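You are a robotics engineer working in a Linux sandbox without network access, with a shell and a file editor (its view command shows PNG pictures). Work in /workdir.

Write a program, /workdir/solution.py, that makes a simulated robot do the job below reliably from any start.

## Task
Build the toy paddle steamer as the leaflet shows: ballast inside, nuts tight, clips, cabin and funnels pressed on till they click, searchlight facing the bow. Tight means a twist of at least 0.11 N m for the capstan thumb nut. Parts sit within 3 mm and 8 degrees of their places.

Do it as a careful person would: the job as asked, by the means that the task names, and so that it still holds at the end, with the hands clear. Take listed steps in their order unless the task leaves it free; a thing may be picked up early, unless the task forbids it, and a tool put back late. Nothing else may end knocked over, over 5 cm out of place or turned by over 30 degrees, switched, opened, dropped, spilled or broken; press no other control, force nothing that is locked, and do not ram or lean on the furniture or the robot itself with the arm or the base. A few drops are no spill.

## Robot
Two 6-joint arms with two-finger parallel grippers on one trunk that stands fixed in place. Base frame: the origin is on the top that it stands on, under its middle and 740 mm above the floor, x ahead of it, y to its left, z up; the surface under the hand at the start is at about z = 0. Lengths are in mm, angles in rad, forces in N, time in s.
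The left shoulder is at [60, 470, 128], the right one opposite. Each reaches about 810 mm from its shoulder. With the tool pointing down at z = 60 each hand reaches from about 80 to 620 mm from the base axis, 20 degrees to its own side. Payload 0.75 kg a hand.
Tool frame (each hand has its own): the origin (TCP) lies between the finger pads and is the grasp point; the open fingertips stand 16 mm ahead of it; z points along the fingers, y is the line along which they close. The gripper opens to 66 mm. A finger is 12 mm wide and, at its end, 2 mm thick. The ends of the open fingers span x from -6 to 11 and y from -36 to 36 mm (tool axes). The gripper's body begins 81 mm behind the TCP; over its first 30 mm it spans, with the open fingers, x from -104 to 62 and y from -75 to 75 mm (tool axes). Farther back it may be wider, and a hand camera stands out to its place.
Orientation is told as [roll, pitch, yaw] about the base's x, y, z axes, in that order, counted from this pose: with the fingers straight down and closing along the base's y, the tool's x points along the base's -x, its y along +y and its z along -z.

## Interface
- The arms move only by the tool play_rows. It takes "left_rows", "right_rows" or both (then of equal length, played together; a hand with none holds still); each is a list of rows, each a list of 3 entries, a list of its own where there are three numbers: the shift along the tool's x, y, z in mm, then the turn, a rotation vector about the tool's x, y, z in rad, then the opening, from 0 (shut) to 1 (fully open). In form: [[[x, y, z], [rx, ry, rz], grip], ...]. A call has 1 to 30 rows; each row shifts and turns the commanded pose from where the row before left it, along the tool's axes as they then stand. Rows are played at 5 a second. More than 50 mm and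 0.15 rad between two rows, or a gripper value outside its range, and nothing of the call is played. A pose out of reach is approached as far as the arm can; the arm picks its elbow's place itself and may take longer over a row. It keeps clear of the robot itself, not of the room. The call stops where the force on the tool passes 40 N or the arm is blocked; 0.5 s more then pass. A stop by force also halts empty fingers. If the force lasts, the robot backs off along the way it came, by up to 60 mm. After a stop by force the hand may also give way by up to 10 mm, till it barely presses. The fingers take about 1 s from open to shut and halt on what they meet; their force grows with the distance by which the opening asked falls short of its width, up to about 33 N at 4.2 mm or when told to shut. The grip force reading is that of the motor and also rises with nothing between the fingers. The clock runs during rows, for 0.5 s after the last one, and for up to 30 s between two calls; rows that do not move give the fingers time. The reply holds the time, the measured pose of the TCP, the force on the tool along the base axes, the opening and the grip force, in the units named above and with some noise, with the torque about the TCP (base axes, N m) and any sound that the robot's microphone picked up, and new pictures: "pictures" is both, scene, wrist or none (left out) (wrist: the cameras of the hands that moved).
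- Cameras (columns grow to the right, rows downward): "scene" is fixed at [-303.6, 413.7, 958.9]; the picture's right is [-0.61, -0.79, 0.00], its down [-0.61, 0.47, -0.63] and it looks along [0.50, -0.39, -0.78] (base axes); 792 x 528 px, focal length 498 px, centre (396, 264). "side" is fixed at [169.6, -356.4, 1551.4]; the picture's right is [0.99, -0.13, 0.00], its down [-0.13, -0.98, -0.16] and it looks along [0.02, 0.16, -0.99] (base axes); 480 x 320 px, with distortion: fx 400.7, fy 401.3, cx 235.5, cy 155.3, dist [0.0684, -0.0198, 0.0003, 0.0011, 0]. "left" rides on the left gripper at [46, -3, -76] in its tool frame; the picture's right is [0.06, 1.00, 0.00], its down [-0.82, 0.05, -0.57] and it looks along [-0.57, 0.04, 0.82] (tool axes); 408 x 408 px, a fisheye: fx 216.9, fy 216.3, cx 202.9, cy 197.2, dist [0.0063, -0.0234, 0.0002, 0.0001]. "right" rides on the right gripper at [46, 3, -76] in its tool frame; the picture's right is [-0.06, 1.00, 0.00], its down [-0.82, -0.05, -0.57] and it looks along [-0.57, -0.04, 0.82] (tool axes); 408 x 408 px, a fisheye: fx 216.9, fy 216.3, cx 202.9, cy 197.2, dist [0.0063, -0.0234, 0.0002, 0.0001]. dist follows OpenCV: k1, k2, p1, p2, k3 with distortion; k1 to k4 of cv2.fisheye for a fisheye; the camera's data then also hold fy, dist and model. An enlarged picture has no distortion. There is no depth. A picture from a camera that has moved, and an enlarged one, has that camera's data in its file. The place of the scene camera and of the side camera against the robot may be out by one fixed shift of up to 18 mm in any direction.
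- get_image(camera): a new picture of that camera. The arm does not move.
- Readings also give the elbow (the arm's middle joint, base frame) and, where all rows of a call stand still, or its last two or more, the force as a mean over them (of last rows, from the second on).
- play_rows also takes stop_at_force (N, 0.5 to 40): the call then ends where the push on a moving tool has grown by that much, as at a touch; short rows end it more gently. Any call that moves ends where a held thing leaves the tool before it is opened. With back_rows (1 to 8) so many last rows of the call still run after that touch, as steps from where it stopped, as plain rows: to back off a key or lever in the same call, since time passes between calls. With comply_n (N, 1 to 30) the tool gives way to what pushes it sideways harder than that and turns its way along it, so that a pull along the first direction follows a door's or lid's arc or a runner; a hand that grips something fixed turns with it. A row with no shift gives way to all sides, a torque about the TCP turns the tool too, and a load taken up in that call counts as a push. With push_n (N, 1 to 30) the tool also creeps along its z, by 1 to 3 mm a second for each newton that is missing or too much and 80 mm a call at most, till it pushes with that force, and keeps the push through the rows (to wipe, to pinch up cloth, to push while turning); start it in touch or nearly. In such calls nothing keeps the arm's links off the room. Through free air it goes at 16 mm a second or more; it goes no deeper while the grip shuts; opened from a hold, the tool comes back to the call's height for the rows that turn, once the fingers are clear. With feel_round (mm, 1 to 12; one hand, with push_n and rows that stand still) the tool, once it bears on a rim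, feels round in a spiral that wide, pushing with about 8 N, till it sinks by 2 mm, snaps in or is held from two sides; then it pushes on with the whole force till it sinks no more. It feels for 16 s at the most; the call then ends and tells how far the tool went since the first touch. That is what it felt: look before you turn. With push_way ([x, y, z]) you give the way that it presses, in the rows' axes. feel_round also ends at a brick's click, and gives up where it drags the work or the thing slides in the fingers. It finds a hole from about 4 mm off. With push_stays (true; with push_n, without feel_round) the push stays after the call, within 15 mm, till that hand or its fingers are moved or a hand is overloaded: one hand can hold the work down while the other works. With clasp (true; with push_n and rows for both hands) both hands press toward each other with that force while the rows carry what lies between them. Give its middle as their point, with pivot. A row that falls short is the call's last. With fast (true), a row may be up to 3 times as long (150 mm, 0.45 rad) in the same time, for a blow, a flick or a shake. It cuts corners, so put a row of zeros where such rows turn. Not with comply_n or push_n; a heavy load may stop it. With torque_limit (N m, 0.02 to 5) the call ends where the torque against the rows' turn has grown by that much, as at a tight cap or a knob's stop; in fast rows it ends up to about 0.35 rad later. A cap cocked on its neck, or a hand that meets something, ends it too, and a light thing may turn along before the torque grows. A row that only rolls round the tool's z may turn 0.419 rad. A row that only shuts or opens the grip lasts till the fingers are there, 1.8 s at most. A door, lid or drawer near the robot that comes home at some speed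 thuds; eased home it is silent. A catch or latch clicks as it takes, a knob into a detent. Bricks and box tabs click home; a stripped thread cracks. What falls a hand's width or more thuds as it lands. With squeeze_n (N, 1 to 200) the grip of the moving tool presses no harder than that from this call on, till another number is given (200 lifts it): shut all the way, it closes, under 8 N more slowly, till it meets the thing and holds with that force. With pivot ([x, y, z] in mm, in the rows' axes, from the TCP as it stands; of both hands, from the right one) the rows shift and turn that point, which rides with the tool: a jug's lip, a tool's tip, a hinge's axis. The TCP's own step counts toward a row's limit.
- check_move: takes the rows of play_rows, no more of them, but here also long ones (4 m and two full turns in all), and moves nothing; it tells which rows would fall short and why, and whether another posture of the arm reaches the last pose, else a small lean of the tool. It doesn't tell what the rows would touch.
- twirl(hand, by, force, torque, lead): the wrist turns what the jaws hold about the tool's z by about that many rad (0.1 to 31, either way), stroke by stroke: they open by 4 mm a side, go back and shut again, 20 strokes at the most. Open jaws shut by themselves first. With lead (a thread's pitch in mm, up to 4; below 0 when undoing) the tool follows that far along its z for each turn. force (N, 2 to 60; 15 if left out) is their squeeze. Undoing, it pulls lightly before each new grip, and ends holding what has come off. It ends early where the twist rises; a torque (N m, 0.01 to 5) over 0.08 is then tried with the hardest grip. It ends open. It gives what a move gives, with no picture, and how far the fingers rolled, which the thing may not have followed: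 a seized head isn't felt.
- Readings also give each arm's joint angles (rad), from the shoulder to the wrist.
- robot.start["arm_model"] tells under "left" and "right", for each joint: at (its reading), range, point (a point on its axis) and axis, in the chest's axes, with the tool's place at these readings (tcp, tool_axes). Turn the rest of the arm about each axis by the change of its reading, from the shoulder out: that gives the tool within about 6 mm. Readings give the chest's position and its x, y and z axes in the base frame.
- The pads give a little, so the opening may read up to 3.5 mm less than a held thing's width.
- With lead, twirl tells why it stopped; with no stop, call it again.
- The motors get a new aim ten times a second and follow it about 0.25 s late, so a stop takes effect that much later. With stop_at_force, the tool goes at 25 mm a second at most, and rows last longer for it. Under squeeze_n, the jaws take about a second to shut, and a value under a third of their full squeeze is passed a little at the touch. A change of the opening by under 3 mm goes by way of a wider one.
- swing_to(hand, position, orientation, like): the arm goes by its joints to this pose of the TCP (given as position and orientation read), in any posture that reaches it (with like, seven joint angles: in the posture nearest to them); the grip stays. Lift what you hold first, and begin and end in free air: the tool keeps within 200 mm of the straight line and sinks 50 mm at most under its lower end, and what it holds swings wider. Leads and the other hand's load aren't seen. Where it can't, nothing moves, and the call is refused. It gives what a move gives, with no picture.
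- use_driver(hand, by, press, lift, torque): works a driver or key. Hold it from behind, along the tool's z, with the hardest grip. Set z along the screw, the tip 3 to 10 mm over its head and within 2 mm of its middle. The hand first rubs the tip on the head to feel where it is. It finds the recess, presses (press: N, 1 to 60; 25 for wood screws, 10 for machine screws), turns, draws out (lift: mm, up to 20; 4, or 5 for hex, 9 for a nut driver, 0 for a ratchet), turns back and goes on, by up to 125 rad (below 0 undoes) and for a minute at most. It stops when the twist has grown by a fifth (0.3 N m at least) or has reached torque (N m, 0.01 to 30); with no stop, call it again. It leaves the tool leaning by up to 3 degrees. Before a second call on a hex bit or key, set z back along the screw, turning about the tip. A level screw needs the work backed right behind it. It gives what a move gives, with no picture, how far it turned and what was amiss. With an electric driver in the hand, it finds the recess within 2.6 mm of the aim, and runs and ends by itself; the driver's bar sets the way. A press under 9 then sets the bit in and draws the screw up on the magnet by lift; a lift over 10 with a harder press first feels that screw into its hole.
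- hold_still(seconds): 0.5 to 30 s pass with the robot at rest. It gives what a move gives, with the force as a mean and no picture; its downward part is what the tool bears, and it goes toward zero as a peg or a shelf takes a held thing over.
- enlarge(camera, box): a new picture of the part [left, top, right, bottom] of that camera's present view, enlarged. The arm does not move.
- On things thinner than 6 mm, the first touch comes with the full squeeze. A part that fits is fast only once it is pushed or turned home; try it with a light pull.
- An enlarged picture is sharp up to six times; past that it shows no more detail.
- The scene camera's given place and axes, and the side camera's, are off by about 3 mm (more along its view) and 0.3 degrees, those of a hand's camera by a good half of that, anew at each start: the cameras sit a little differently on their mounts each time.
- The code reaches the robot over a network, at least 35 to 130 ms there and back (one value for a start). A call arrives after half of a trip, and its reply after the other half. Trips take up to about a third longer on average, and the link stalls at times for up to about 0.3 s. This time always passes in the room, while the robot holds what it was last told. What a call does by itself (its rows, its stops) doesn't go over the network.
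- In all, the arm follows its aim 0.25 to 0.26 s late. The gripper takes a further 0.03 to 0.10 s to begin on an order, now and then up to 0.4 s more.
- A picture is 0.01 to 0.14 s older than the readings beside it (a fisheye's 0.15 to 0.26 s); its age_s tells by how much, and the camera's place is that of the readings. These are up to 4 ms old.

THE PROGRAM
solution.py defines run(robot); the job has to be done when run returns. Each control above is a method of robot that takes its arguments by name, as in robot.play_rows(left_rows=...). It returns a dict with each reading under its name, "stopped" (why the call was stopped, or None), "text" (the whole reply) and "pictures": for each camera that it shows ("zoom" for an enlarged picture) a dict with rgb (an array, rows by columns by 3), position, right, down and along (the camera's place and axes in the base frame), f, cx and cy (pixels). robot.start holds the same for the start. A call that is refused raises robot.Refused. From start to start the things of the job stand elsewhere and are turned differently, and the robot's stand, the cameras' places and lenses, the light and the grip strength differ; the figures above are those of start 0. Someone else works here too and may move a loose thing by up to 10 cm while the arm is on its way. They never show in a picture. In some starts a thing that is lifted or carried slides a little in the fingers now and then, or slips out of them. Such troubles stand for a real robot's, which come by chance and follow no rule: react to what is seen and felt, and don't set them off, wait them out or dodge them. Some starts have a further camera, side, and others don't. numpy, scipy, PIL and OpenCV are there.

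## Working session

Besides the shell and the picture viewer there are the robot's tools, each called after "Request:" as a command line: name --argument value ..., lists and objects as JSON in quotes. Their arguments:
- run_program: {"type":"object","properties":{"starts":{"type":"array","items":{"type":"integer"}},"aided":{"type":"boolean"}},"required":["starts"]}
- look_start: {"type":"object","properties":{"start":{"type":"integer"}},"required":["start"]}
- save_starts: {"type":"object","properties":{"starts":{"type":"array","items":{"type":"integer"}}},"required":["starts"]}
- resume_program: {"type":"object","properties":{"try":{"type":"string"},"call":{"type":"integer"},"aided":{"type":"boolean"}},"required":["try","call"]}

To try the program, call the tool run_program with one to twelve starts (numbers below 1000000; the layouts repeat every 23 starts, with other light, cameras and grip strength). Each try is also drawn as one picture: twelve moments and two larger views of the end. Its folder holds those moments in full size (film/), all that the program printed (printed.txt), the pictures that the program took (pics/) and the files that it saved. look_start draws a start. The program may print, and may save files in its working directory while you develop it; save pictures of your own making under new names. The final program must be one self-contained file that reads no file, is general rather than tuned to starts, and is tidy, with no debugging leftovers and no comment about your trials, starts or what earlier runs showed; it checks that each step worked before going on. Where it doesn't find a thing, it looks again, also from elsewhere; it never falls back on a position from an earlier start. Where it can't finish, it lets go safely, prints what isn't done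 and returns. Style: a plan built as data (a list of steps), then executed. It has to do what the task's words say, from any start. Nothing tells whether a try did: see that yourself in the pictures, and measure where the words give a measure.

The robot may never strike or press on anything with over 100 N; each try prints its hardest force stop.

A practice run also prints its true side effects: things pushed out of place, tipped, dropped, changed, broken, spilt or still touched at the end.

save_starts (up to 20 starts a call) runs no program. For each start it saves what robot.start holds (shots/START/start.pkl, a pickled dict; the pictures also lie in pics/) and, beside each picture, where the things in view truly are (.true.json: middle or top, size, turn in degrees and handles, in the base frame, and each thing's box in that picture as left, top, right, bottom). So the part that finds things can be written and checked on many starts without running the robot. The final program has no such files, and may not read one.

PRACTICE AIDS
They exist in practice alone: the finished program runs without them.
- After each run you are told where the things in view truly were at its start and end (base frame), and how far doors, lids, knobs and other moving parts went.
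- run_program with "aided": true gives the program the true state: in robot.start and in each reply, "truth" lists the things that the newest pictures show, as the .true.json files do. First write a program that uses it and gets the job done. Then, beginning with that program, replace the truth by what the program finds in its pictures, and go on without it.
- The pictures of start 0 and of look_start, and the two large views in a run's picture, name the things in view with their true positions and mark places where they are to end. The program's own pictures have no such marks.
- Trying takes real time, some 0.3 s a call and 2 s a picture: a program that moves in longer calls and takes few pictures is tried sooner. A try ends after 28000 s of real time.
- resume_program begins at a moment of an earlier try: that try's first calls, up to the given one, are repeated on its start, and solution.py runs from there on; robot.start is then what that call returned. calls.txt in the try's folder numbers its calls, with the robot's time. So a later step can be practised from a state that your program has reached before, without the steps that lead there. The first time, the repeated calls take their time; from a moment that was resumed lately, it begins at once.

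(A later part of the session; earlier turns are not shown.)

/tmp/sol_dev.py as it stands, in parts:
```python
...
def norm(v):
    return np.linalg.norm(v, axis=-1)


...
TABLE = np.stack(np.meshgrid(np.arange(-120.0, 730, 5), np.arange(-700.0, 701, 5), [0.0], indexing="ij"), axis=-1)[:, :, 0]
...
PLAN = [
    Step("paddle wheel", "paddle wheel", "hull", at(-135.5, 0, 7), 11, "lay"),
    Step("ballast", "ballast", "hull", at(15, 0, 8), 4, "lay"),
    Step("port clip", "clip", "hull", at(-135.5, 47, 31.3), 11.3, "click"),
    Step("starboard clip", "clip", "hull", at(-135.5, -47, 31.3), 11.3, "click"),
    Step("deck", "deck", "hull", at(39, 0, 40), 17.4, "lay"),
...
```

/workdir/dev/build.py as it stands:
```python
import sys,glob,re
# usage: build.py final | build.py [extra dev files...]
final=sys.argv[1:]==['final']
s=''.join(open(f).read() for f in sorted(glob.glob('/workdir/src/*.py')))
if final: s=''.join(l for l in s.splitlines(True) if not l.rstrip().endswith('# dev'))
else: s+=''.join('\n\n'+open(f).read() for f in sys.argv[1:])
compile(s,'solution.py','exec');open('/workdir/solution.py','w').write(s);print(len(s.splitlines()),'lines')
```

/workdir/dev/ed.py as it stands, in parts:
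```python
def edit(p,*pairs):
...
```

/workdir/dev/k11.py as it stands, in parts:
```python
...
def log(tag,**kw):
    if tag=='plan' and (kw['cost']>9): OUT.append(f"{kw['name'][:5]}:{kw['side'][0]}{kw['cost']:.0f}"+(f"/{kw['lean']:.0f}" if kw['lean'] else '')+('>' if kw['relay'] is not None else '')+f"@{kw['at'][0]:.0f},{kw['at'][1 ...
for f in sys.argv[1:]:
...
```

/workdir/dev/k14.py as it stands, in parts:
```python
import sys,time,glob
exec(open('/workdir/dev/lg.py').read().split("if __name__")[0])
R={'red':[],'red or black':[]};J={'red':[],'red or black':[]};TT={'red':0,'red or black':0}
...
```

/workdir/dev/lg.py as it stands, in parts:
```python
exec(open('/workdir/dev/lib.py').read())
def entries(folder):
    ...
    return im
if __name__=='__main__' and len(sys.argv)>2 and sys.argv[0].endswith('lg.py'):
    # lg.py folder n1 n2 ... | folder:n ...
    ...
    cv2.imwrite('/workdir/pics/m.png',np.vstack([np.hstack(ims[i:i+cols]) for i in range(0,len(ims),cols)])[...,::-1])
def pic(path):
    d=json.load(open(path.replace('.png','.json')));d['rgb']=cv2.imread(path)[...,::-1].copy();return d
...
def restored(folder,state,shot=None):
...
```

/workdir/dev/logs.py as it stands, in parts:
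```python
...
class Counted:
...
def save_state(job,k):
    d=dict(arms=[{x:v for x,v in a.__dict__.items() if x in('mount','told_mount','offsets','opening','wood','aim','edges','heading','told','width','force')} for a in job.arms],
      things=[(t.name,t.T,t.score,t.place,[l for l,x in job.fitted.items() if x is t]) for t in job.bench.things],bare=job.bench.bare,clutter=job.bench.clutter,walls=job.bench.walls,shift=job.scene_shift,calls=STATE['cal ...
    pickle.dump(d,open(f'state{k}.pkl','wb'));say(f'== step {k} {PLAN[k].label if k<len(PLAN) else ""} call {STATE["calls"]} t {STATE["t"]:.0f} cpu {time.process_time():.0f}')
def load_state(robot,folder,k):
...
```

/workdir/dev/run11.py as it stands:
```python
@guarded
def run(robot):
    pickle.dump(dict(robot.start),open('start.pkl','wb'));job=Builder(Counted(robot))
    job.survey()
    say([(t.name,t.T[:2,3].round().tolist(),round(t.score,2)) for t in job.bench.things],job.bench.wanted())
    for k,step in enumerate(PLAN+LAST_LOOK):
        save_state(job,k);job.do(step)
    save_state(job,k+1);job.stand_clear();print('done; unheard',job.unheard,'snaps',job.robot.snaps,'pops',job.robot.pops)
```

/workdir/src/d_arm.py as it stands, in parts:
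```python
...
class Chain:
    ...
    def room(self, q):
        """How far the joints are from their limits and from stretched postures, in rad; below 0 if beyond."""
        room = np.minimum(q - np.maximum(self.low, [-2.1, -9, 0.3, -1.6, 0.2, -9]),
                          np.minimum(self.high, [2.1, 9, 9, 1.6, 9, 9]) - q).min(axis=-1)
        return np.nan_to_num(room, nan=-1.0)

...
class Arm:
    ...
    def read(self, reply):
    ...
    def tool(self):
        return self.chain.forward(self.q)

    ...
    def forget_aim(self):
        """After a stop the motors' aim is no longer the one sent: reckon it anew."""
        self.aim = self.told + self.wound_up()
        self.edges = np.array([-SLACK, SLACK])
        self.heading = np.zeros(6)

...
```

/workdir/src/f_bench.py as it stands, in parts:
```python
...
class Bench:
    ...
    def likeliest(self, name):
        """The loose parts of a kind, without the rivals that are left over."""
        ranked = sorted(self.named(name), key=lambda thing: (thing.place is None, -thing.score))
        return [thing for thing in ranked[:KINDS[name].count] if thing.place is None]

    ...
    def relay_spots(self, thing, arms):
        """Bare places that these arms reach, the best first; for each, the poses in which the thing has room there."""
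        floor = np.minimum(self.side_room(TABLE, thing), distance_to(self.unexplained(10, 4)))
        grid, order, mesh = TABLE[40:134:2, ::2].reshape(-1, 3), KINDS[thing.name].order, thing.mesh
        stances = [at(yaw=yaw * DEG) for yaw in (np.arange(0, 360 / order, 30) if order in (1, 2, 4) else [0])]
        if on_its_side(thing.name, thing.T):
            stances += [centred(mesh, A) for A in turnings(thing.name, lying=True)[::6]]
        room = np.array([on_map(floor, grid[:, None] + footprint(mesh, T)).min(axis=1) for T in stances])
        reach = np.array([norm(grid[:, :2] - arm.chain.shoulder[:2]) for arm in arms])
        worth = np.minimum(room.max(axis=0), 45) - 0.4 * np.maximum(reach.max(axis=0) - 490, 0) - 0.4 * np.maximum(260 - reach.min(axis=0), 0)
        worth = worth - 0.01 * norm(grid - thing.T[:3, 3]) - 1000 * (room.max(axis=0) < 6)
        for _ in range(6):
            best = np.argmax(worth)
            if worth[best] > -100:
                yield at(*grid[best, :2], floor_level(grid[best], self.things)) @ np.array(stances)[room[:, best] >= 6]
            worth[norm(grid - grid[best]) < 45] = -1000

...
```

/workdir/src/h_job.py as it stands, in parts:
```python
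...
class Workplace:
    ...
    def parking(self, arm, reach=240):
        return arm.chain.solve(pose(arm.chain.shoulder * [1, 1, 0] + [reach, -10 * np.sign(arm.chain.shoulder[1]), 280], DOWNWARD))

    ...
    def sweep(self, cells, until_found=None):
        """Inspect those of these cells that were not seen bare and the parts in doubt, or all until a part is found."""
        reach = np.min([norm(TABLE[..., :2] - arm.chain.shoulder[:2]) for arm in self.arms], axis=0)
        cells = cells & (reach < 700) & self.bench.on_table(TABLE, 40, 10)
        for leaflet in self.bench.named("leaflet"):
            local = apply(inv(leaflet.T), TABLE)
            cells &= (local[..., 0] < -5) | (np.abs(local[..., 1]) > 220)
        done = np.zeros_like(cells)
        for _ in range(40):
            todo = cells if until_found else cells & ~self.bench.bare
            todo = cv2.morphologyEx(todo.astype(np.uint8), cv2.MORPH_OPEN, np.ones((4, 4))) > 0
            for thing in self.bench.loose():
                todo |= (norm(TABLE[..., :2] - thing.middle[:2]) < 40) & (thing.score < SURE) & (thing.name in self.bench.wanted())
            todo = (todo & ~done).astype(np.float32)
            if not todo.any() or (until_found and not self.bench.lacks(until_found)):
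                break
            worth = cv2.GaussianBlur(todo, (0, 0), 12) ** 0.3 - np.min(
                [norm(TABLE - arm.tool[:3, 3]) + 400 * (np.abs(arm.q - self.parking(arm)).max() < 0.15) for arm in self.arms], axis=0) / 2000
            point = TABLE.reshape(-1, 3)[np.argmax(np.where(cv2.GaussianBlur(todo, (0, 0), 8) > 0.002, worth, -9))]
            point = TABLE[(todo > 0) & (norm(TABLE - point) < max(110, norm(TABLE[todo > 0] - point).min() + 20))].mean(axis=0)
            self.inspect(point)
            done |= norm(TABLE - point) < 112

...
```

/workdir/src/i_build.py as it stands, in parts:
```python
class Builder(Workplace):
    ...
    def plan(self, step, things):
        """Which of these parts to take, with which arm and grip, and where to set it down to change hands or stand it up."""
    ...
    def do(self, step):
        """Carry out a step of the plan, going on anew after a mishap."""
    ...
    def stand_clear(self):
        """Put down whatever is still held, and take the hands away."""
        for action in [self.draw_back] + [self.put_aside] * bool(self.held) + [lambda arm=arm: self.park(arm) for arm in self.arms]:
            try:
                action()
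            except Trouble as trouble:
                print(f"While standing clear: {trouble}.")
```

```bash
cd /workdir; python3 - <<'E'
import sys
sys.path.insert(0,'/workdir/dev'); from ed import edit
edit('src/f_bench.py',("""        worth = np.minimum(room.max(axis=0), 45) - 0.4 * np.maximum(reach.max(axis=0) - 490, 0) - 0.4 * np.maximum(260 - reach.min(axis=0), 0)
        worth = worth - 0.01 * norm(grid - thing.T[:3, 3]) - 1000 * (room.max(axis=0) < 6)
""","""        stretch = np.maximum(reach.max(axis=0) - 490, 0) + np.maximum(260 - reach.min(axis=0), 0)
        worth = np.minimum(room.max(axis=0), 45) - 0.4 * stretch - 0.01 * norm(grid - thing.T[:3, 3]) - 1000 * (room.max(axis=0) < 6)
"""))
edit('src/h_job.py',("""            worth = cv2.GaussianBlur(todo, (0, 0), 12) ** 0.3 - np.min(
                [norm(TABLE - arm.tool[:3, 3]) + 400 * (np.abs(arm.q - self.parking(arm)).max() < 0.15) for arm in self.arms], axis=0) / 2000
""","""            ways = [norm(TABLE - arm.tool[:3, 3]) + 400 * (np.abs(arm.q - self.parking(arm)).max() < 0.15) for arm in self.arms]
            worth = cv2.GaussianBlur(todo, (0, 0), 12) ** 0.3 - np.min(ways, axis=0) / 2000
"""))
E
cat dev/lib.py | head -20
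cat > dev/k31.py <<'E'
import sys,os
exec(open('/workdir/dev/lg.py').read().split("if __name__")[0]); exec("def pic(path):"+open('/workdir/dev/lg.py').read().split("def pic(path):")[1])
def log(tag,**kw):
    if tag=='plan': OUT.append(f"{kw['name'][:5]}:{kw['side'][0]}{kw['cost']:.0f}"+(f"/{kw['lean']:.0f}" if kw['lean'] else '')+('>' if kw['relay'] is not None else '')+f"@{kw['at'][0]:.0f},{kw['at'][1]:.0f}")
for f in sys.argv[1:]:
    OUT=[]
    for k in (10,11):
        step=PLAN[k]
        job=restored(f,k);B=job.bench;n=len(TABLE)-len(B.bare);B.bare=np.pad(B.bare,((n,0),(0,0)));B.clutter=np.pad(B.clutter,((n,0),(0,0)),"edge")
        try: job.plan(step,job.bench.likeliest(step.name))
        except Exception as e: OUT.append('FAIL '+step.name+repr(e)[:30])
    print(f,*OUT,flush=True)
E
python3 dev/build.py dev/logs.py dev/run11.py; python3 dev/k31.py 047_start105 047_start102 047_start100 047_start99
```

```text
import sys,pickle,json,glob,os
sys.path.insert(0,'/workdir/dev')
for _f in sorted(glob.glob('/workdir/src/*.py')): exec(compile(open(_f).read(),_f,'exec'))
from mont import montage
log=trace=lambda *a,**k:None
np.set_printoptions(precision=2,suppress=True,linewidth=170)
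def loadpic(path):
    d=json.load(open(path.replace('.png','.json')));d['rgb']=cv2.imread(path)[...,::-1].copy();return View(d)
def draw(view,bodies,screens=(),k=1,im=None,col=(0,255,0),count=900):
    if im is None: im=cv2.resize(np.ascontiguousarray(view.rgb),None,fx=k,fy=k,interpolation=cv2.INTER_CUBIC)
    o=Outline(view,bodies,screens,count)
    for u,v in (o.pixels+.5)*k-.5:
        u=int(round(u));v=int(round(v))
        if 0<=v<im.shape[0] and 0<=u<im.shape[1]: im[v,u]=col
    return im
def ortho(view,T,x0,x1,y0,y1,z,res=.25,grid=10):
    X,Y=np.meshgrid(np.arange(x0,x1,res),np.arange(y1,y0,-res))
    uv=view.project(apply(T,np.stack([X,Y,np.full_like(X,z)],-1))).astype(np.float32)
    im=cv2.remap(np.ascontiguousarray(view.rgb),uv[...,0],uv[...,1],cv2.INTER_CUBIC)
    if grid:
2662 lines
047_start105 funne:r6/-30@395,-170 funne:r5/-30@395,-170
047_start102 funne:r1/-10@395,-332 funne:r2/-10@394,-267
047_start100 funne:r0@390,-385 funne:r0@392,-324
047_start99 funne:r0@393,-323 funne:r0@393,-388
```

```bash
cd /workdir; ls -t dev | head -20; grep -l restored dev/*.py | head; grep "^== step 1[012]" runs/047_start105/log.txt; tail -25 runs/046_start95/solution.py
```

```text
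k31.py
k30.py
k14.py
k13.py
k12.py
k11.py
run11.py
k9.py
k10.py
k8.py
k7.py
run_oracle.py
k6.py
sl.sh
logs.py
k5.py
p1.py
k4.py
k3.py
k2.py
dev/b1.py
dev/k1.py
dev/k11.py
dev/k31.py
dev/k5.py
dev/k9.py
dev/lg.py
== step 10 port funnel call 852 t 1429 cpu 105
== step 11 starboard funnel call 908 t 1524 cpu 107
== step 12 wheelhouse call 1342 t 2180 cpu 134
    DONE.add(self.held.name);_sd(self,spot)
Builder.set_down=_set
def topple(job,step,yaw,tilt=40):
    job.bench.shunned=[];job.take(step);arm,thing=job.holder,job.held
    thing.T=arm.tool@job.in_hand
    best=None
    for poses in job.bench.relay_spots(thing,[arm]):
        for y in np.arange(0,360,30):
            for V in variants("nut")[::2]:
                spot=poses[0];T=grounded(thing.mesh,pose(spot[:3,3])@at(yaw=y*DEG)@pose(axes=rot([0,tilt*DEG,0]))@V,spot[2,3]+(1 if thing.name=="mast" else 22))
                c=job.bench.costs(arm,(T@inv(job.in_hand))[None],40,40)[0]+10*abs(wrap((y-yaw)*DEG))+50*abs((T@inv(job.in_hand))[2,1])
                if best is None or c<best[0]: best=c,T,spot,y
        if best[0]<12: break
    c,T,spot,y=best;say('topple',thing.name,c,spot[:3,3],y);assert c<150
    job.travel(arm,arm.chain.solve(lifted(T,40)@inv(job.in_hand)));arm.settle(T@inv(job.in_hand),within=1.5)
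    thing.T=spot;job.bench.things.append(thing);job.let_go(arm,80)
    job.park(arm)
@guarded
def run(robot):
    job=load_state(Counted(robot),'/workdir/runs/031_start95',K)
    for a in job.arms: a.read(robot.start);a.forget_aim();a.opening=1.0
    for k,yaw in TODO:
        if yaw is not None: topple(job,PLAN[k],yaw,50 if k==16 else 80)
        save_state(job,k);job.do(PLAN[k])
    job.stand_clear()
```

```bash
cd /workdir; cat > dev/run12.py <<'E'
@guarded
def run(robot):
    job=load_state(Counted(robot),'/workdir/runs/047_start105',10)
    for a in job.arms: a.read(robot.start);a.forget_aim();a.opening=1.0
    for k in (10,11):
        save_state(job,k);job.do(PLAN[k])
    job.stand_clear();print('done; unheard',job.unheard,'snaps',job.robot.snaps,'pops',job.robot.pops)
E
python3 dev/build.py dev/logs.py dev/run12.py; sed -n 850,854p runs/047_start105/calls.txt | cut -c1-120; grep -n "def load_state" -A14 dev/logs.py; grep -n "def save_state" -A10 dev/logs.py
```

```text
2661 lines
850 1429.0 s play_rows
851 1429.1 s get_image
852 1429.3 s enlarge
853 1433.8 s play_rows
854 1437.0 s play_rows
32:def load_state(robot,folder,k):
33-    import types
34-    d=pickle.load(open(f'{folder}/state{k}.pkl','rb'));job=Builder(types.SimpleNamespace(start=pickle.load(open(f'{folder}/start.pkl','rb'))));job.robot.robot=robot
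35-    for a,x in zip(job.arms,d['arms']): a.__dict__.update(x)
36-    for n,T,s,p,l in d['things']:
37-        t=Thing(n,T,s);t.place=p;job.bench.things.append(t)
38-        for x in l: job.fitted[x]=t
39-    job.bench.bare,job.bench.clutter,job.scene_shift=d['bare'],d['clutter'],d['shift'];job.hull=job.fitted['hull'];job.bench.walls=d.get('walls',job.bench.walls);job.unheard=job.sprung()-d.get('sprung',0);STATE['calls']=d['calls']
40-    return job
41-def guarded(f):
42-    def run(robot):
43-        try: f(robot)
44-        except Exception as e:
45-            say(traceback.format_exc());print('FAILED',repr(e)[:150],traceback.extract_tb(e.__traceback__)[-1][1:3])
46-        print(f'cpu {time.process_time():.0f} mem',__import__('resource').getrusage(0).ru_maxrss//1024)
28:def save_state(job,k):
29-    d=dict(arms=[{x:v for x,v in a.__dict__.items() if x in('mount','told_mount','offsets','opening','wood','aim','edges','heading','told','width','force')} for a in job.arms],
30-      things=[(t.name,t.T,t.score,t.place,[l for l,x in job.fitted.items() if x is t]) for t in job.bench.things],bare=job.bench.bare,clutter=job.bench.clutter,walls=job.bench.walls,shift=job.scene_shift,calls=STATE['calls'],step=k,sprung=job.sprung())
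31-    pickle.dump(d,open(f'state{k}.pkl','wb'));say(f'== step {k} {PLAN[k].label if k<len(PLAN) else ""} call {STATE["calls"]} t {STATE["t"]:.0f} cpu {time.process_time():.0f}')
32-def load_state(robot,folder,k):
33-    import types
34-    d=pickle.load(open(f'{folder}/state{k}.pkl','rb'));job=Builder(types.SimpleNamespace(start=pickle.load(open(f'{folder}/start.pkl','rb'))));job.robot.robot=robot
35-    for a,x in zip(job.arms,d['arms']): a.__dict__.update(x)
36-    for n,T,s,p,l in d['things']:
37-        t=Thing(n,T,s);t.place=p;job.bench.things.append(t)
38-        for x in l: job.fitted[x]=t
```

Request:
resume_program --try "047_start105" --call 852

```text
start 105: the program ran to its end; ended at 1564 s after 83 calls; force stops 0; side effects: none; picture: runs/048_start105/film.png
truly, at the start (base frame, mm): toy boat hull middle [334.0, 94.0, 29.0], turned 1.0 degrees; ballast weight middle [169.0, 265.0, 8.0], turned 64.0 degrees; paddle wheel middle [232.0, 498.0, 33.0], turned -60.0 degrees; boat deck middle [429.0, 431.0, 15.0], turned -88.0 degrees; life ring middle [250.0, -167.0, 15.0], turned -90.0 degrees; life ring middle [250.0, -231.0, 15.0], turned -90.0 degrees; wheelhouse middle [417.0, -283.0, 18.0], turned 163.0 degrees; wheelhouse roof middle [564.0, -293.0, 11.0], turned 165.0 degrees; searchlight middle [540.0, -390.0, 16.0], turned 169.0 degrees; funnel crown middle [343.0, -258.0, 11.0], turned 137.0 degrees; funnel crown middle [473.0, -172.0, 11.0], turned 134.0 degrees; mast middle [390.0, -359.0, 56.0], turned -90.0 degrees; lookout basket middle [318.0, -114.0, 7.0], turned 143.0 degrees; pennant middle [105.0, -131.0, 9.0], turned -46.0 degrees; bearing clip middle [294.0, 393.0, 12.0], turned 55.0 degrees; bearing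 clip middle [611.0, 334.0, 8.0], turned 122.0 degrees
truly, at the end (base frame, mm): toy boat hull middle [305.0, 85.0, 29.0], turned 2.0 degrees; ballast weight middle [320.0, 85.0, 16.0], turned -178.0 degrees; paddle wheel middle [170.0, 80.0, 36.0], turned 2.0 degrees; boat deck middle [344.0, 87.0, 51.0], turned 3.0 degrees; life ring middle [234.0, 117.0, 48.0], turned 117.0 degrees; life ring middle [237.0, 47.0, 48.0], turned 120.0 degrees; wheelhouse middle [416.0, -283.0, 18.0], turned 163.0 degrees; wheelhouse roof middle [564.0, -293.0, 11.0], turned 165.0 degrees; searchlight middle [540.0, -390.0, 16.0], turned 169.0 degrees; funnel crown middle [342.0, -258.0, 11.0], turned 137.0 degrees; funnel crown middle [472.0, -172.0, 11.0], turned 134.0 degrees; mast middle [389.0, -359.0, 56.0], turned -90.0 degrees; lookout basket middle [318.0, -114.0, 7.0], turned 143.0 degrees; pennant middle [105.0, -131.0, 9.0], turned -46.0 degrees; bearing clip middle [169.0, 127.0, 40.0], turned 2.0 degrees; bearing clip middle [172.0, 33.0, 40.0], turned 2.0 degrees
done; unheard 3 snaps 3 pops 1
cpu 6 mem 143
```

```bash
cd /workdir; python3 dev/st.py 048 | cut -c1-250; tar czf bak/src_049.tgz src dev; python3 dev/build.py final; awk 'length($0)>140' solution.py | wc -l; python3 -c "import solution; print(len(solution.PLAN))"; tail -18 solution.py; cp solution.py bak/solution_049.py
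```

```text
10 port funnel
  105 R6/-30 |t6:0.2 (0.3,0.4,-3) (-0.4,0.8,-9) e3.0/-0.5 e0.5/-0.9 e-0.3/0.2 SNAP p-1.8 S[0.91 0.3 -0.2 1]
11 starboard funnel
  105 R5/-30 |t1:0.2 (-1.2,-0.7,-8) e4.0/0.7 e1.3/0.7 SNAP, POP e0.2/0.2 p0.1 S[0.92 0.1 -0.4 0] SNAP again:cabin9>0
2569 lines
0
20
    Step("basket", "basket", "mast", at(z=50), 54, "lay"),
    Step("pennant", "pennant", "mast", at(z=82), 22, "lay"),
]
LAST_LOOK = [step for step in PLAN if step.name == "searchlight"]   # it turns freely, so it is checked once more


def run(robot):
    job, undone = Builder(robot), PLAN + LAST_LOOK
    try:
        job.survey()
        while undone:
            job.do(undone[0])
            undone.pop(0)
    except Trouble as trouble:
        print(f"Stopped: {trouble}. Not done: {', '.join(dict.fromkeys(step.label for step in undone))}.")
    job.stand_clear()
    if job.unheard > 0:
        print("A snap fit was pressed home without a click being heard.")
```

Request:
run_program --starts '[109,110,111,112,113,114,115,116,117,118,119,128]'

```text
start 109: the program ran to its end; ended at 1553 s after 1049 calls; force stops 0; side effects: none; picture: runs/049_start109/film.png
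truly, at the start (base frame, mm): toy boat hull middle [277.0, 36.0, 29.0], turned -94.0 degrees; ballast weight middle [112.0, 140.0, 8.0], turned -51.0 degrees; paddle wheel middle [257.0, 453.0, 33.0], turned -85.0 degrees; boat deck middle [416.0, 391.0, 15.0], turned -85.0 degrees; life ring middle [250.0, -217.0, 15.0], turned -90.0 degrees; life ring middle [250.0, -281.0, 15.0], turned -90.0 degrees; wheelhouse middle [372.0, -349.0, 18.0], turned 21.0 degrees; wheelhouse roof middle [491.0, -511.0, 11.0], turned 118.0 degrees; searchlight middle [170.0, -160.0, 16.0], turned 156.0 degrees; funnel crown middle [303.0, -278.0, 14.0], turned 101.0 degrees; funnel crown middle [542.0, -206.0, 7.0], turned -117.0 degrees; mast middle [390.0, -409.0, 56.0], turned -90.0 degrees; lookout basket middle [454.0, -418.0, 11.0], turned -165.0 degrees; pennant middle [241.0, -350.0, 13.0], turned -31.0 degrees; bearing clip middle [540.0, 382.0, 8.0], turned 109.0 degrees; bearing clip middle [218.0, 335.0, 12.0], turned -85.0 degrees
truly, at the end (base frame, mm): toy boat hull middle [280.0, 43.0, 29.0], turned -102.0 degrees; ballast weight middle [277.0, 29.0, 16.0], turned -103.0 degrees; paddle wheel middle [309.0, 175.0, 36.0], turned -102.0 degrees; boat deck middle [272.0, 5.0, 51.0], turned -102.0 degrees; life ring middle [260.0, 119.0, 48.0], turned -87.0 degrees; life ring middle [329.0, 105.0, 48.0], turned 92.0 degrees; wheelhouse middle [284.0, 61.0, 92.0], turned 169.0 degrees; wheelhouse roof middle [284.0, 60.0, 111.0], turned -101.0 degrees; searchlight middle [284.0, 61.0, 127.0], turned -101.0 degrees; funnel crown middle [287.0, -6.0, 151.0], turned -65.0 degrees; funnel crown middle [254.0, 1.0, 151.0], turned 176.0 degrees; mast middle [250.0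, -100.0, 96.0], turned -39.0 degrees; lookout basket middle [250.0, -100.0, 101.0], turned 134.0 degrees; pennant middle [253.0, -88.0, 134.0], turned -102.0 degrees; bearing clip middle [263.0, 185.0, 40.0], turned 79.0 degrees; bearing clip middle [355.0, 165.0, 40.0], turned -101.0 degrees

start 110: the program ran to its end; ended at 1715 s after 1112 calls; force stops 0; side effects: none; picture: runs/049_start110/film.png
truly, at the start (base frame, mm): toy boat hull middle [350.0, 21.0, 29.0], turned -87.0 degrees; ballast weight middle [342.0, 421.0, 12.0], turned -79.0 degrees; paddle wheel middle [102.0, 271.0, 29.0], turned -165.0 degrees; boat deck middle [440.0, 363.0, 15.0], turned -90.0 degrees; life ring middle [250.0, -217.0, 15.0], turned -90.0 degrees; life ring middle [250.0, -281.0, 15.0], turned -90.0 degrees; wheelhouse middle [486.0, -128.0, 14.0], turned -68.0 degrees; wheelhouse roof middle [558.0, -302.0, 11.0], turned -37.0 degrees; searchlight middle [585.0, -411.0, 16.0], turned 102.0 degrees; funnel crown middle [450.0, -70.0, 7.0], turned 107.0 degrees; funnel crown middle [190.0, -13.0, 7.0], turned 66.0 degrees; mast middle [390.0, -409.0, 56.0], turned -90.0 degrees; lookout basket middle [93.0, -212.0, 7.0], turned 46.0 degrees; pennant middle [160.0, -313.0, 9.0], turned 22.0 degrees; bearing clip middle [464.0, 173.0, 8.0], turned -31.0 degrees; bearing clip middle [445.0, 95.0, 8.0], turned -74.0 degrees
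truly, at the end (base frame, mm): toy boat hull middle [348.0, 21.0, 29.0], turned -91.0 degrees; ballast weight middle [348.0, 6.0, 16.0], turned -91.0 degrees; paddle wheel middle [350.0, 155.0, 36.0], turned -91.0 degrees; boat deck middle [347.0, -18.0, 51.0], turned -91.0 degrees; life ring middle [383.0, 91.0, 48.0], turned 91.0 degrees; life ring middle [313.0, 92.0, 48.0], turned 136.0 degrees; wheelhouse middle [348.0, 40.0, 92.0], turned -1.0 degrees; wheelhouse roof middle [348.0, 40.0, 111.0], turned 89.0 degrees; searchlight middle [348.0, 40.0, 127.0], turned -92.0 degrees; funnel crown middle [330.0, -24.0, 151.0], turned 66.0 degrees; funnel crown middle [363.0, -25.0, 151.0], turned 81.0 degrees; mast middle [345.0, -124.0, 96.0], turned -45.0 degrees; lookout basket middle [346.0, -125.0, 101.0], turned -27.0 degrees; pennant middle [345.0, -112.0, 134.0], turned -90.0 degrees; bearing clip middle [396.0, 155.0, 40.0], turned 91.0 degrees; bearing clip middle [302.0, 156.0, 40.0], turned -88.0 degrees

start 111: the program ran to its end; ended at 1601 s after 1057 calls; force stops 0; side effects: none; picture: runs/049_start111/film.png
truly, at the start (base frame, mm): toy boat hull middle [328.0, -81.0, 29.0], turned -81.0 degrees; ballast weight middle [122.0, 28.0, 8.0], turned 29.0 degrees; paddle wheel middle [245.0, 184.0, 33.0], turned -2.0 degrees; boat deck middle [440.0, 263.0, 15.0], turned -90.0 degrees; life ring middle [250.0, -317.0, 15.0], turned -90.0 degrees; life ring middle [250.0, -381.0, 15.0], turned -90.0 degrees; wheelhouse middle [606.0, -411.0, 14.0], turned 76.0 degrees; wheelhouse roof middle [392.0, -648.0, 11.0], turned -146.0 degrees; searchlight middle [117.0, -610.0, 16.0], turned 98.0 degrees; funnel crown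 middle [488.0, -3.0, 7.0], turned 75.0 degrees; funnel crown middle [303.0, -434.0, 11.0], turned -153.0 degrees; mast middle [390.0, -509.0, 56.0], turned -90.0 degrees; lookout basket middle [479.0, -573.0, 7.0], turned 19.0 degrees; pennant middle [632.0, -346.0, 9.0], turned 125.0 degrees; bearing clip middle [228.0, 280.0, 12.0], turned 83.0 degrees; bearing clip middle [155.0, 207.0, 8.0], turned 19.0 degrees
truly, at the end (base frame, mm): toy boat hull middle [327.0, -73.0, 29.0], turned -83.0 degrees; ballast weight middle [328.0, -88.0, 16.0], turned 97.0 degrees; paddle wheel middle [310.0, 61.0, 36.0], turned -83.0 degrees; boat deck middle [331.0, -111.0, 51.0], turned -84.0 degrees; life ring middle [284.0, -7.0, 48.0], turned -15.0 degrees; life ring middle [354.0, 1.0, 48.0], turned -101.0 degrees; wheelhouse middle [325.0, -54.0, 92.0], turned -84.0 degrees; wheelhouse roof middle [325.0, -54.0, 111.0], turned 6.0 degrees; searchlight middle [325.0, -53.0, 127.0], turned -83.0 degrees; funnel crown middle [315.0, -121.0, 151.0], turned 74.0 degrees; funnel crown middle [349.0, -117.0, 151.0], turned -108.0 degrees; mast middle [343.0, -218.0, 96.0], turned -24.0 degrees; lookout basket middle [343.0, -218.0, 101.0], turned 120.0 degrees; pennant middle [342.0, -206.0, 134.0], turned -83.0 degrees; bearing clip middle [264.0, 55.0, 40.0], turned -83.0 degrees; bearing clip middle [358.0, 66.0, 40.0], turned 98.0 degrees

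start 112: the program ran to its end; ended at 1650 s after 1062 calls; force stops 0; side effects: none; picture: runs/049_start112/film.png
truly, at the start (base frame, mm): toy boat hull middle [275.0, 75.0, 29.0], turned -90.0 degrees; ballast weight middle [-9.0, 285.0, 8.0], turned -81.0 degrees; paddle wheel middle [139.0, 153.0, 29.0], turned 155.0 degrees; boat deck middle [386.0, 431.0, 15.0], turned -90.0 degrees; life ring middle [200.0, -167.0, 15.0], turned -90.0 degrees; life ring middle [200.0, -231.0, 15.0], turned -90.0 degrees; wheelhouse middle [506.0, -214.0, 14.0], turned -157.0 degrees; wheelhouse roof middle [244.0, -337.0, 15.0], turned 97.0 degrees; searchlight middle [173.0, -370.0, 20.0], turned -46.0 degrees; funnel crown middle [437.0, 37.0, 7.0], turned 120.0 degrees; funnel crown middle [373.0, 17.0, 7.0], turned -104.0 degrees; mast middle [340.0, -359.0, 56.0], turned -90.0 degrees; lookout basket middle [102.0, -187.0, 7.0], turned 115.0 degrees; pennant middle [216.0, -431.0, 9.0], turned -175.0 degrees; bearing clip middle [94.0, 244.0, 8.0], turned -16.0 degrees; bearing clip middle [47.0, 296.0, 8.0], turned -36.0 degrees
truly, at the end (base frame, mm): toy boat hull middle [274.0, 76.0, 29.0], turned -89.0 degrees; ballast weight middle [274.0, 61.0, 16.0], turned -89.0 degrees; paddle wheel middle [273.0, 211.0, 36.0], turned 91.0 degrees; boat deck middle [274.0, 37.0, 51.0], turned -89.0 degrees; life ring middle [308.0, 147.0, 48.0], turned 63.0 degrees; life ring middle [238.0, 145.0, 48.0], turned 134.0 degrees; wheelhouse middle [274.0, 94.0, 92.0], turned -89.0 degrees; wheelhouse roof middle [274.0, 93.0, 111.0], turned -89.0 degrees; searchlight middle [274.0, 93.0, 127.0], turned -90.0 degrees; funnel crown middle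 [258.0, 30.0, 151.0], turned 113.0 degrees; funnel crown middle [291.0, 31.0, 151.0], turned -172.0 degrees; mast middle [276.0, -70.0, 96.0], turned -39.0 degrees; lookout basket middle [276.0, -69.0, 101.0], turned 83.0 degrees; pennant middle [276.0, -58.0, 134.0], turned -90.0 degrees; bearing clip middle [319.0, 212.0, 40.0], turned 93.0 degrees; bearing clip middle [225.0, 211.0, 40.0], turned 93.0 degrees

start 113: the program ran to its end; ended at 1646 s after 1048 calls; force stops 0; side effects: none; picture: runs/049_start113/film.png
truly, at the start (base frame, mm): toy boat hull middle [284.0, 22.0, 29.0], turned 179.0 degrees; ballast weight middle [294.0, 181.0, 12.0], turned 111.0 degrees; paddle wheel middle [237.0, 338.0, 33.0], turned -90.0 degrees; boat deck middle [390.0, 263.0, 15.0], turned -90.0 degrees; life ring middle [200.0, -317.0, 15.0], turned -90.0 degrees; life ring middle [200.0, -381.0, 15.0], turned -90.0 degrees; wheelhouse middle [328.0, -598.0, 14.0], turned 76.0 degrees; wheelhouse roof middle [554.0, -357.0, 11.0], turned -132.0 degrees; searchlight middle [247.0, -485.0, 20.0], turned 39.0 degrees; funnel crown middle [489.0, -325.0, 7.0], turned -71.0 degrees; funnel crown middle [369.0, -449.0, 11.0], turned 118.0 degrees; mast middle [340.0, -509.0, 56.0], turned -90.0 degrees; lookout basket middle [77.0, -308.0, 7.0], turned -152.0 degrees; pennant middle [282.0, -201.0, 9.0], turned -68.0 degrees; bearing clip middle [228.0, 254.0, 12.0], turned 65.0 degrees; bearing clip middle [269.0, -89.0, 8.0], turned -28.0 degrees
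truly, at the end (base frame, mm): toy boat hull middle [282.0, 26.0, 29.0], turned 178.0 degrees; ballast weight middle [267.0, 26.0, 16.0], turned 178.0 degrees; paddle wheel middle [417.0, 21.0, 36.0], turned -2.0 degrees; boat deck middle [243.0, 27.0, 51.0], turned 178.0 degrees; life ring middle [351.0, -12.0, 48.0], turned -152.0 degrees; life ring middle [353.0, 58.0, 48.0], turned 109.0 degrees; wheelhouse middle [301.0, 24.0, 92.0], turned -92.0 degrees; wheelhouse roof middle [301.0, 24.0, 111.0], turned 88.0 degrees; searchlight middle [301.0, 24.0, 127.0], turned 177.0 degrees; funnel crown middle [237.0, 45.0, 151.0], turned -85.0 degrees; funnel crown middle [236.0, 10.0, 151.0], turned 50.0 degrees; mast middle [136.0, 32.0, 96.0], turned -4.0 degrees; lookout basket middle [137.0, 32.0, 101.0], turned 57.0 degrees; pennant middle [148.0, 31.0, 134.0], turned 175.0 degrees; bearing clip middle [419.0, 68.0, 40.0], turned 178.0 degrees; bearing clip middle [415.0, -26.0, 40.0], turned -5.0 degrees

start 114: the program ran to its end; ended at 3093 s after 1807 calls; force stops 0; side effects: none; picture: runs/049_start114/film.png
truly, at the start (base frame, mm): toy boat hull middle [326.0, -38.0, 29.0], turned -90.0 degrees; ballast weight middle [310.0, 317.0, 12.0], turned -2.0 degrees; paddle wheel middle [167.0, 299.0, 29.0], turned -117.0 degrees; boat deck middle [440.0, 313.0, 15.0], turned -90.0 degrees; life ring middle [250.0, -267.0, 15.0], turned -90.0 degrees; life ring middle [250.0, -331.0, 15.0], turned -90.0 degrees; wheelhouse middle [521.0, -586.0, 14.0], turned 131.0 degrees; wheelhouse roof middle [314.0, -564.0, 11.0], turned 133.0 degrees; searchlight middle [92.0, -345.0, 16.0], turned -105.0 degrees; funnel crown middle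 [156.0, -12.0, 7.0], turned 148.0 degrees; funnel crown middle [216.0, 12.0, 7.0], turned 97.0 degrees; mast middle [390.0, -459.0, 56.0], turned -90.0 degrees; lookout basket middle [452.0, -550.0, 7.0], turned 166.0 degrees; pennant middle [566.0, -416.0, 9.0], turned -124.0 degrees; bearing clip middle [219.0, 136.0, 8.0], turned 81.0 degrees; bearing clip middle [196.0, -125.0, 8.0], turned -163.0 degrees
truly, at the end (base frame, mm): toy boat hull middle [326.0, -29.0, 29.0], turned -88.0 degrees; ballast weight middle [327.0, -44.0, 16.0], turned -88.0 degrees; paddle wheel middle [322.0, 106.0, 36.0], turned -88.0 degrees; boat deck middle [328.0, -68.0, 51.0], turned -88.0 degrees; life ring middle [358.0, 42.0, 48.0], turned 89.0 degrees; life ring middle [289.0, 39.0, 48.0], turned -179.0 degrees; wheelhouse middle [325.0, -11.0, 92.0], turned 2.0 degrees; wheelhouse roof middle [314.0, -564.0, 11.0], turned 133.0 degrees; searchlight middle [92.0, -345.0, 16.0], turned -105.0 degrees; funnel crown middle [510.0, 14.0, 11.0], turned -106.0 degrees; funnel crown middle [342.0, -74.0, 89.0], turned 39.0 degrees; mast middle [390.0, -459.0, 56.0], turned -90.0 degrees; lookout basket middle [452.0, -550.0, 7.0], turned 166.0 degrees; pennant middle [566.0, -416.0, 9.0], turned -124.0 degrees; bearing clip middle [369.0, 108.0, 40.0], turned 94.0 degrees; bearing clip middle [275.0, 104.0, 40.0], turned -89.0 degrees
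Stopped: the port crown cannot be brought to its place (the crown is not where it was). Not done: port crown, starboard crown, roof, mast, searchlight, basket, pennant.
A snap fit was pressed home without a click being heard.

start 115: the program ran to its end; ended at 1788 s after 1145 calls; force stops 0; side effects: none; picture: runs/049_start115/film.png
truly, at the start (base frame, mm): toy boat hull middle [275.0, -75.0, 29.0], turned -90.0 degrees; ballast weight middle [410.0, 42.0, 8.0], turned 124.0 degrees; paddle wheel middle [270.0, 329.0, 33.0], turned 33.0 degrees; boat deck middle [390.0, 263.0, 15.0], turned -90.0 degrees; life ring middle [200.0, -317.0, 15.0], turned -90.0 degrees; life ring middle [200.0, -381.0, 15.0], turned -90.0 degrees; wheelhouse middle [400.0, -594.0, 14.0], turned -145.0 degrees; wheelhouse roof middle [249.0, -512.0, 15.0], turned 83.0 degrees; searchlight middle [131.0, -44.0, 16.0], turned 170.0 degrees; funnel crown middle [522.0, -451.0, 7.0], turned -162.0 degrees; funnel crown middle [383.0, -176.0, 7.0], turned -23.0 degrees; mast middle [340.0, -509.0, 56.0], turned -90.0 degrees; lookout basket middle [540.0, -507.0, 7.0], turned 8.0 degrees; pennant middle [279.0, -422.0, 13.0], turned 176.0 degrees; bearing clip middle [297.0, 175.0, 12.0], turned 65.0 degrees; bearing clip middle [72.0, 133.0, 8.0], turned -103.0 degrees
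truly, at the end (base frame, mm): toy boat hull middle [284.0, -90.0, 29.0], turned -90.0 degrees; ballast weight middle [284.0, -106.0, 16.0], turned 90.0 degrees; paddle wheel middle [285.0, 44.0, 36.0], turned -90.0 degrees; boat deck middle [284.0, -129.0, 51.0], turned -91.0 degrees; life ring middle [250.0, -20.0, 48.0], turned -27.0 degrees; life ring middle [320.0, -21.0, 48.0], turned -23.0 degrees; wheelhouse middle [285.0, -72.0, 92.0], turned -91.0 degrees; wheelhouse roof middle [284.0, -73.0, 111.0], turned -91.0 degrees; searchlight middle [284.0, -73.0, 127.0], turned -91.0 degrees; funnel crown middle [267.0, -135.0, 151.0], turned -173.0 degrees; funnel crown middle [301.0, -136.0, 151.0], turned 37.0 degrees; mast middle [283.0, -236.0, 96.0], turned -47.0 degrees; lookout basket middle [283.0, -236.0, 101.0], turned 34.0 degrees; pennant middle [283.0, -224.0, 134.0], turned -91.0 degrees; bearing clip middle [332.0, 44.0, 40.0], turned 89.0 degrees; bearing clip middle [238.0, 45.0, 40.0], turned -88.0 degrees

start 116: the program ran to its end; ended at 1665 s after 1107 calls; force stops 0; side effects: none; picture: runs/049_start116/film.png
truly, at the start (base frame, mm): toy boat hull middle [318.0, 21.0, 29.0], turned -89.0 degrees; ballast weight middle [264.0, 302.0, 12.0], turned 160.0 degrees; paddle wheel middle [116.0, 178.0, 29.0], turned -149.0 degrees; boat deck middle [440.0, 363.0, 15.0], turned -90.0 degrees; life ring middle [250.0, -217.0, 15.0], turned -90.0 degrees; life ring middle [250.0, -281.0, 15.0], turned -90.0 degrees; wheelhouse middle [427.0, -112.0, 14.0], turned -125.0 degrees; wheelhouse roof middle [456.0, -389.0, 15.0], turned -54.0 degrees; searchlight middle [560.0, -273.0, 16.0], turned 15.0 degrees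; funnel crown middle [428.0, 19.0, 7.0], turned 174.0 degrees; funnel crown middle [147.0, -117.0, 7.0], turned -54.0 degrees; mast middle [390.0, -409.0, 56.0], turned -90.0 degrees; lookout basket middle [559.0, -428.0, 7.0], turned -95.0 degrees; pennant middle [86.0, -217.0, 9.0], turned -82.0 degrees; bearing clip middle [112.0, -18.0, 8.0], turned -36.0 degrees; bearing clip middle [577.0, 306.0, 8.0], turned -71.0 degrees
truly, at the end (base frame, mm): toy boat hull middle [320.0, 21.0, 29.0], turned -94.0 degrees; ballast weight middle [320.0, 6.0, 16.0], turned 86.0 degrees; paddle wheel middle [330.0, 156.0, 36.0], turned -94.0 degrees; boat deck middle [317.0, -17.0, 51.0], turned -94.0 degrees; life ring middle [290.0, 94.0, 48.0], turned 152.0 degrees; life ring middle [359.0, 89.0, 48.0], turned 114.0 degrees; wheelhouse middle [321.0, 40.0, 92.0], turned 86.0 degrees; wheelhouse roof middle [321.0, 41.0, 111.0], turned 176.0 degrees; searchlight middle [321.0, 41.0, 127.0], turned -95.0 degrees; funnel crown middle [300.0, -23.0, 151.0], turned -102.0 degrees; funnel crown middle [334.0, -25.0, 151.0], turned -57.0 degrees; mast middle [310.0, -124.0, 96.0], turned -44.0 degrees; lookout basket middle [310.0, -124.0, 101.0], turned -23.0 degrees; pennant middle [310.0, -112.0, 134.0], turned -94.0 degrees; bearing clip middle [282.0, 159.0, 40.0], turned 88.0 degrees; bearing clip middle [376.0, 153.0, 40.0], turned 84.0 degrees
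Stopped: the searchlight cannot be brought to its place (a pose is out of reach). Not done: searchlight.

start 117: the program ran to its end; ended at 1655 s after 1101 calls; force stops 0; side effects: none; picture: runs/049_start117/film.png
truly, at the start (base frame, mm): toy boat hull middle [342.0, 37.0, 29.0], turned -85.0 degrees; ballast weight middle [119.0, 199.0, 8.0], turned -45.0 degrees; paddle wheel middle [324.0, 327.0, 33.0], turned -155.0 degrees; boat deck middle [440.0, 363.0, 15.0], turned -90.0 degrees; life ring middle [250.0, -217.0, 15.0], turned -90.0 degrees; life ring middle [250.0, -281.0, 15.0], turned -90.0 degrees; wheelhouse middle [484.0, -113.0, 14.0], turned 69.0 degrees; wheelhouse roof middle [596.0, -255.0, 11.0], turned -35.0 degrees; searchlight middle [394.0, -324.0, 20.0], turned 40.0 degrees; funnel crown middle [471.0, -382.0, 11.0], turned 25.0 degrees; funnel crown middle [191.0, -60.0, 7.0], turned 31.0 degrees; mast middle [390.0, -409.0, 56.0], turned -90.0 degrees; lookout basket middle [614.0, -328.0, 7.0], turned 137.0 degrees; pennant middle [359.0, -497.0, 9.0], turned -169.0 degrees; bearing clip middle [71.0, 302.0, 8.0], turned 153.0 degrees; bearing clip middle [288.0, 501.0, 10.0], turned -97.0 degrees
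truly, at the end (base frame, mm): toy boat hull middle [349.0, 30.0, 29.0], turned -86.0 degrees; paddle wheel middle [341.0, 165.0, 36.0], turned 94.0 degrees; boat deck middle [351.0, -8.0, 51.0], turned -87.0 degrees; life ring middle [310.0, 98.0, 48.0], turned 120.0 degrees; life ring middle [380.0, 102.0, 48.0], turned 107.0 degrees; wheelhouse middle [348.0, 49.0, 92.0], turned 93.0 degrees; wheelhouse roof middle [349.0, 49.0, 111.0], turned 3.0 degrees; searchlight middle [349.0, 48.0, 127.0], turned -88.0 degrees; funnel crown middle [335.0, -16.0, 151.0], turned -154.0 degrees; funnel crown middle [369.0, -15.0, 151.0], turned -20.0 degrees; mast middle [358.0, -115.0, 96.0], turned -44.0 degrees; lookout basket middle [358.0, -115.0, 101.0], turned 180.0 degrees; pennant middle [357.0, -103.0, 134.0], turned -87.0 degrees; bearing clip middle [387.0, 168.0, 40.0], turned -84.0 degrees; bearing clip middle [294.0, 162.0, 40.0], turned -84.0 degrees; capstan thumb nut middle [345.0, 98.0, 57.0], turned 124.0 degrees

start 118: the program ran to its end; ended at 1767 s after 1086 calls; force stops 0; side effects: none; picture: runs/049_start118/film.png
truly, at the start (base frame, mm): toy boat hull middle [340.0, 12.0, 29.0], turned -90.0 degrees; ballast weight middle [461.0, 160.0, 8.0], turned 114.0 degrees; paddle wheel middle [303.0, 464.0, 33.0], turned -28.0 degrees; boat deck middle [424.0, 384.0, 15.0], turned -87.0 degrees; life ring middle [250.0, -217.0, 15.0], turned -90.0 degrees; life ring middle [250.0, -281.0, 15.0], turned -90.0 degrees; wheelhouse middle [434.0, -392.0, 18.0], turned 75.0 degrees; wheelhouse roof middle [659.0, -301.0, 11.0], turned -70.0 degrees; searchlight middle [76.0, -301.0, 16.0], turned -171.0 degrees; funnel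 crown middle [172.0, 28.0, 7.0], turned -159.0 degrees; funnel crown middle [186.0, -331.0, 7.0], turned 48.0 degrees; mast middle [390.0, -409.0, 56.0], turned -90.0 degrees; lookout basket middle [134.0, -247.0, 7.0], turned -45.0 degrees; pennant middle [493.0, -414.0, 13.0], turned 115.0 degrees; bearing clip middle [328.0, 219.0, 8.0], turned 179.0 degrees; bearing clip middle [217.0, 418.0, 12.0], turned -141.0 degrees
truly, at the end (base frame, mm): toy boat hull middle [343.0, 11.0, 29.0], turned -93.0 degrees; ballast weight middle [342.0, -4.0, 16.0], turned 87.0 degrees; paddle wheel middle [350.0, 145.0, 36.0], turned -93.0 degrees; boat deck middle [341.0, -28.0, 51.0], turned -93.0 degrees; life ring middle [382.0, 79.0, 48.0], turned 73.0 degrees; life ring middle [313.0, 83.0, 48.0], turned 86.0 degrees; wheelhouse middle [344.0, 29.0, 92.0], turned -3.0 degrees; wheelhouse roof middle [345.0, 28.0, 111.0], turned 87.0 degrees; searchlight middle [345.0, 28.0, 127.0], turned -93.0 degrees; funnel crown middle [358.0, -35.0, 151.0], turned 169.0 degrees; funnel crown middle [324.0, -34.0, 151.0], turned 34.0 degrees; mast middle [335.0, -135.0, 96.0], turned -47.0 degrees; lookout basket middle [334.0, -135.0, 101.0], turned -115.0 degrees; pennant middle [336.0, -122.0, 134.0], turned -95.0 degrees; bearing clip middle [304.0, 148.0, 40.0], turned -91.0 degrees; bearing clip middle [398.0, 143.0, 40.0], turned -90.0 degrees

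start 119: the program ran to its end; ended at 1821 s after 1153 calls; force stops 0; side effects: none; picture: runs/049_start119/film.png
truly, at the start (base frame, mm): toy boat hull middle [269.0, -32.0, 29.0], turned -89.0 degrees; ballast weight middle [113.0, 257.0, 8.0], turned -174.0 degrees; paddle wheel middle [237.0, 388.0, 33.0], turned -90.0 degrees; boat deck middle [390.0, 313.0, 15.0], turned -90.0 degrees; life ring middle [200.0, -267.0, 15.0], turned -90.0 degrees; life ring middle [200.0, -331.0, 15.0], turned -90.0 degrees; wheelhouse middle [581.0, -370.0, 14.0], turned 54.0 degrees; wheelhouse roof middle [32.0, -313.0, 11.0], turned -4.0 degrees; searchlight middle [483.0, -415.0, 16.0], turned -70.0 degrees; funnel crown middle [430.0, -405.0, 11.0], turned -65.0 degrees; funnel crown middle [599.0, -306.0, 7.0], turned -24.0 degrees; mast middle [340.0, -459.0, 56.0], turned -90.0 degrees; lookout basket middle [140.0, -174.0, 7.0], turned 146.0 degrees; pennant middle [258.0, -538.0, 9.0], turned 118.0 degrees; bearing clip middle [270.0, 307.0, 12.0], turned -12.0 degrees; bearing clip middle [398.0, -106.0, 8.0], turned -40.0 degrees
truly, at the end (base frame, mm): toy boat hull middle [268.0, -18.0, 29.0], turned -92.0 degrees; ballast weight middle [267.0, -32.0, 16.0], turned 88.0 degrees; paddle wheel middle [273.0, 118.0, 36.0], turned -92.0 degrees; boat deck middle [266.0, -56.0, 51.0], turned -92.0 degrees; life ring middle [305.0, 52.0, 48.0], turned -64.0 degrees; life ring middle [235.0, 54.0, 48.0], turned -67.0 degrees; wheelhouse middle [268.0, 0.0, 92.0], turned -92.0 degrees; wheelhouse roof middle [269.0, 0.0, 111.0], turned 178.0 degrees; searchlight middle [269.0, 0.0, 127.0], turned -93.0 degrees; funnel crown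 middle [283.0, -64.0, 151.0], turned -12.0 degrees; funnel crown middle [249.0, -62.0, 151.0], turned 125.0 degrees; mast middle [262.0, -163.0, 96.0], turned -30.0 degrees; lookout basket middle [262.0, -163.0, 101.0], turned 65.0 degrees; pennant middle [262.0, -151.0, 134.0], turned -93.0 degrees; bearing clip middle [320.0, 116.0, 40.0], turned 89.0 degrees; bearing clip middle [226.0, 119.0, 40.0], turned -91.0 degrees

start 128: the program ran to its end; ended at 1879 s after 1184 calls; force stops 0; side effects: none; picture: runs/049_start128/film.png
truly, at the start (base frame, mm): toy boat hull middle [334.0, 94.0, 29.0], turned 1.0 degrees; ballast weight middle [169.0, 265.0, 8.0], turned 64.0 degrees; paddle wheel middle [232.0, 498.0, 33.0], turned -60.0 degrees; boat deck middle [429.0, 431.0, 15.0], turned -88.0 degrees; life ring middle [250.0, -167.0, 15.0], turned -90.0 degrees; life ring middle [250.0, -231.0, 15.0], turned -90.0 degrees; wheelhouse middle [417.0, -283.0, 18.0], turned 163.0 degrees; wheelhouse roof middle [564.0, -293.0, 11.0], turned 165.0 degrees; searchlight middle [539.0, -390.0, 16.0], turned 169.0 degrees; funnel crown middle [343.0, -258.0, 11.0], turned 137.0 degrees; funnel crown middle [473.0, -172.0, 11.0], turned 134.0 degrees; mast middle [390.0, -359.0, 56.0], turned -90.0 degrees; lookout basket middle [318.0, -114.0, 7.0], turned 143.0 degrees; pennant middle [105.0, -131.0, 9.0], turned -46.0 degrees; bearing clip middle [294.0, 393.0, 12.0], turned 55.0 degrees; bearing clip middle [611.0, 334.0, 8.0], turned 122.0 degrees
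truly, at the end (base frame, mm): toy boat hull middle [334.0, 97.0, 29.0], turned -1.0 degrees; ballast weight middle [349.0, 97.0, 16.0], turned 179.0 degrees; paddle wheel middle [199.0, 99.0, 36.0], turned -1.0 degrees; boat deck middle [373.0, 97.0, 51.0], turned -1.0 degrees; life ring middle [264.0, 64.0, 48.0], turned 25.0 degrees; life ring middle [265.0, 133.0, 48.0], turned 111.0 degrees; wheelhouse middle [317.0, 98.0, 92.0], turned -91.0 degrees; wheelhouse roof middle [317.0, 99.0, 111.0], turned -91.0 degrees; searchlight middle [318.0, 98.0, 127.0], turned -2.0 degrees; funnel crown middle [380.0, 79.0, 151.0], turned -24.0 degrees; funnel crown middle [380.0, 114.0, 151.0], turned 156.0 degrees; mast middle [480.0, 95.0, 96.0], turned 89.0 degrees; lookout basket middle [480.0, 95.0, 101.0], turned -154.0 degrees; pennant middle [468.0, 95.0, 134.0], turned -1.0 degrees; bearing clip middle [200.0, 147.0, 40.0], turned -1.0 degrees; bearing clip middle [198.0, 53.0, 40.0], turned -1.0 degrees
```

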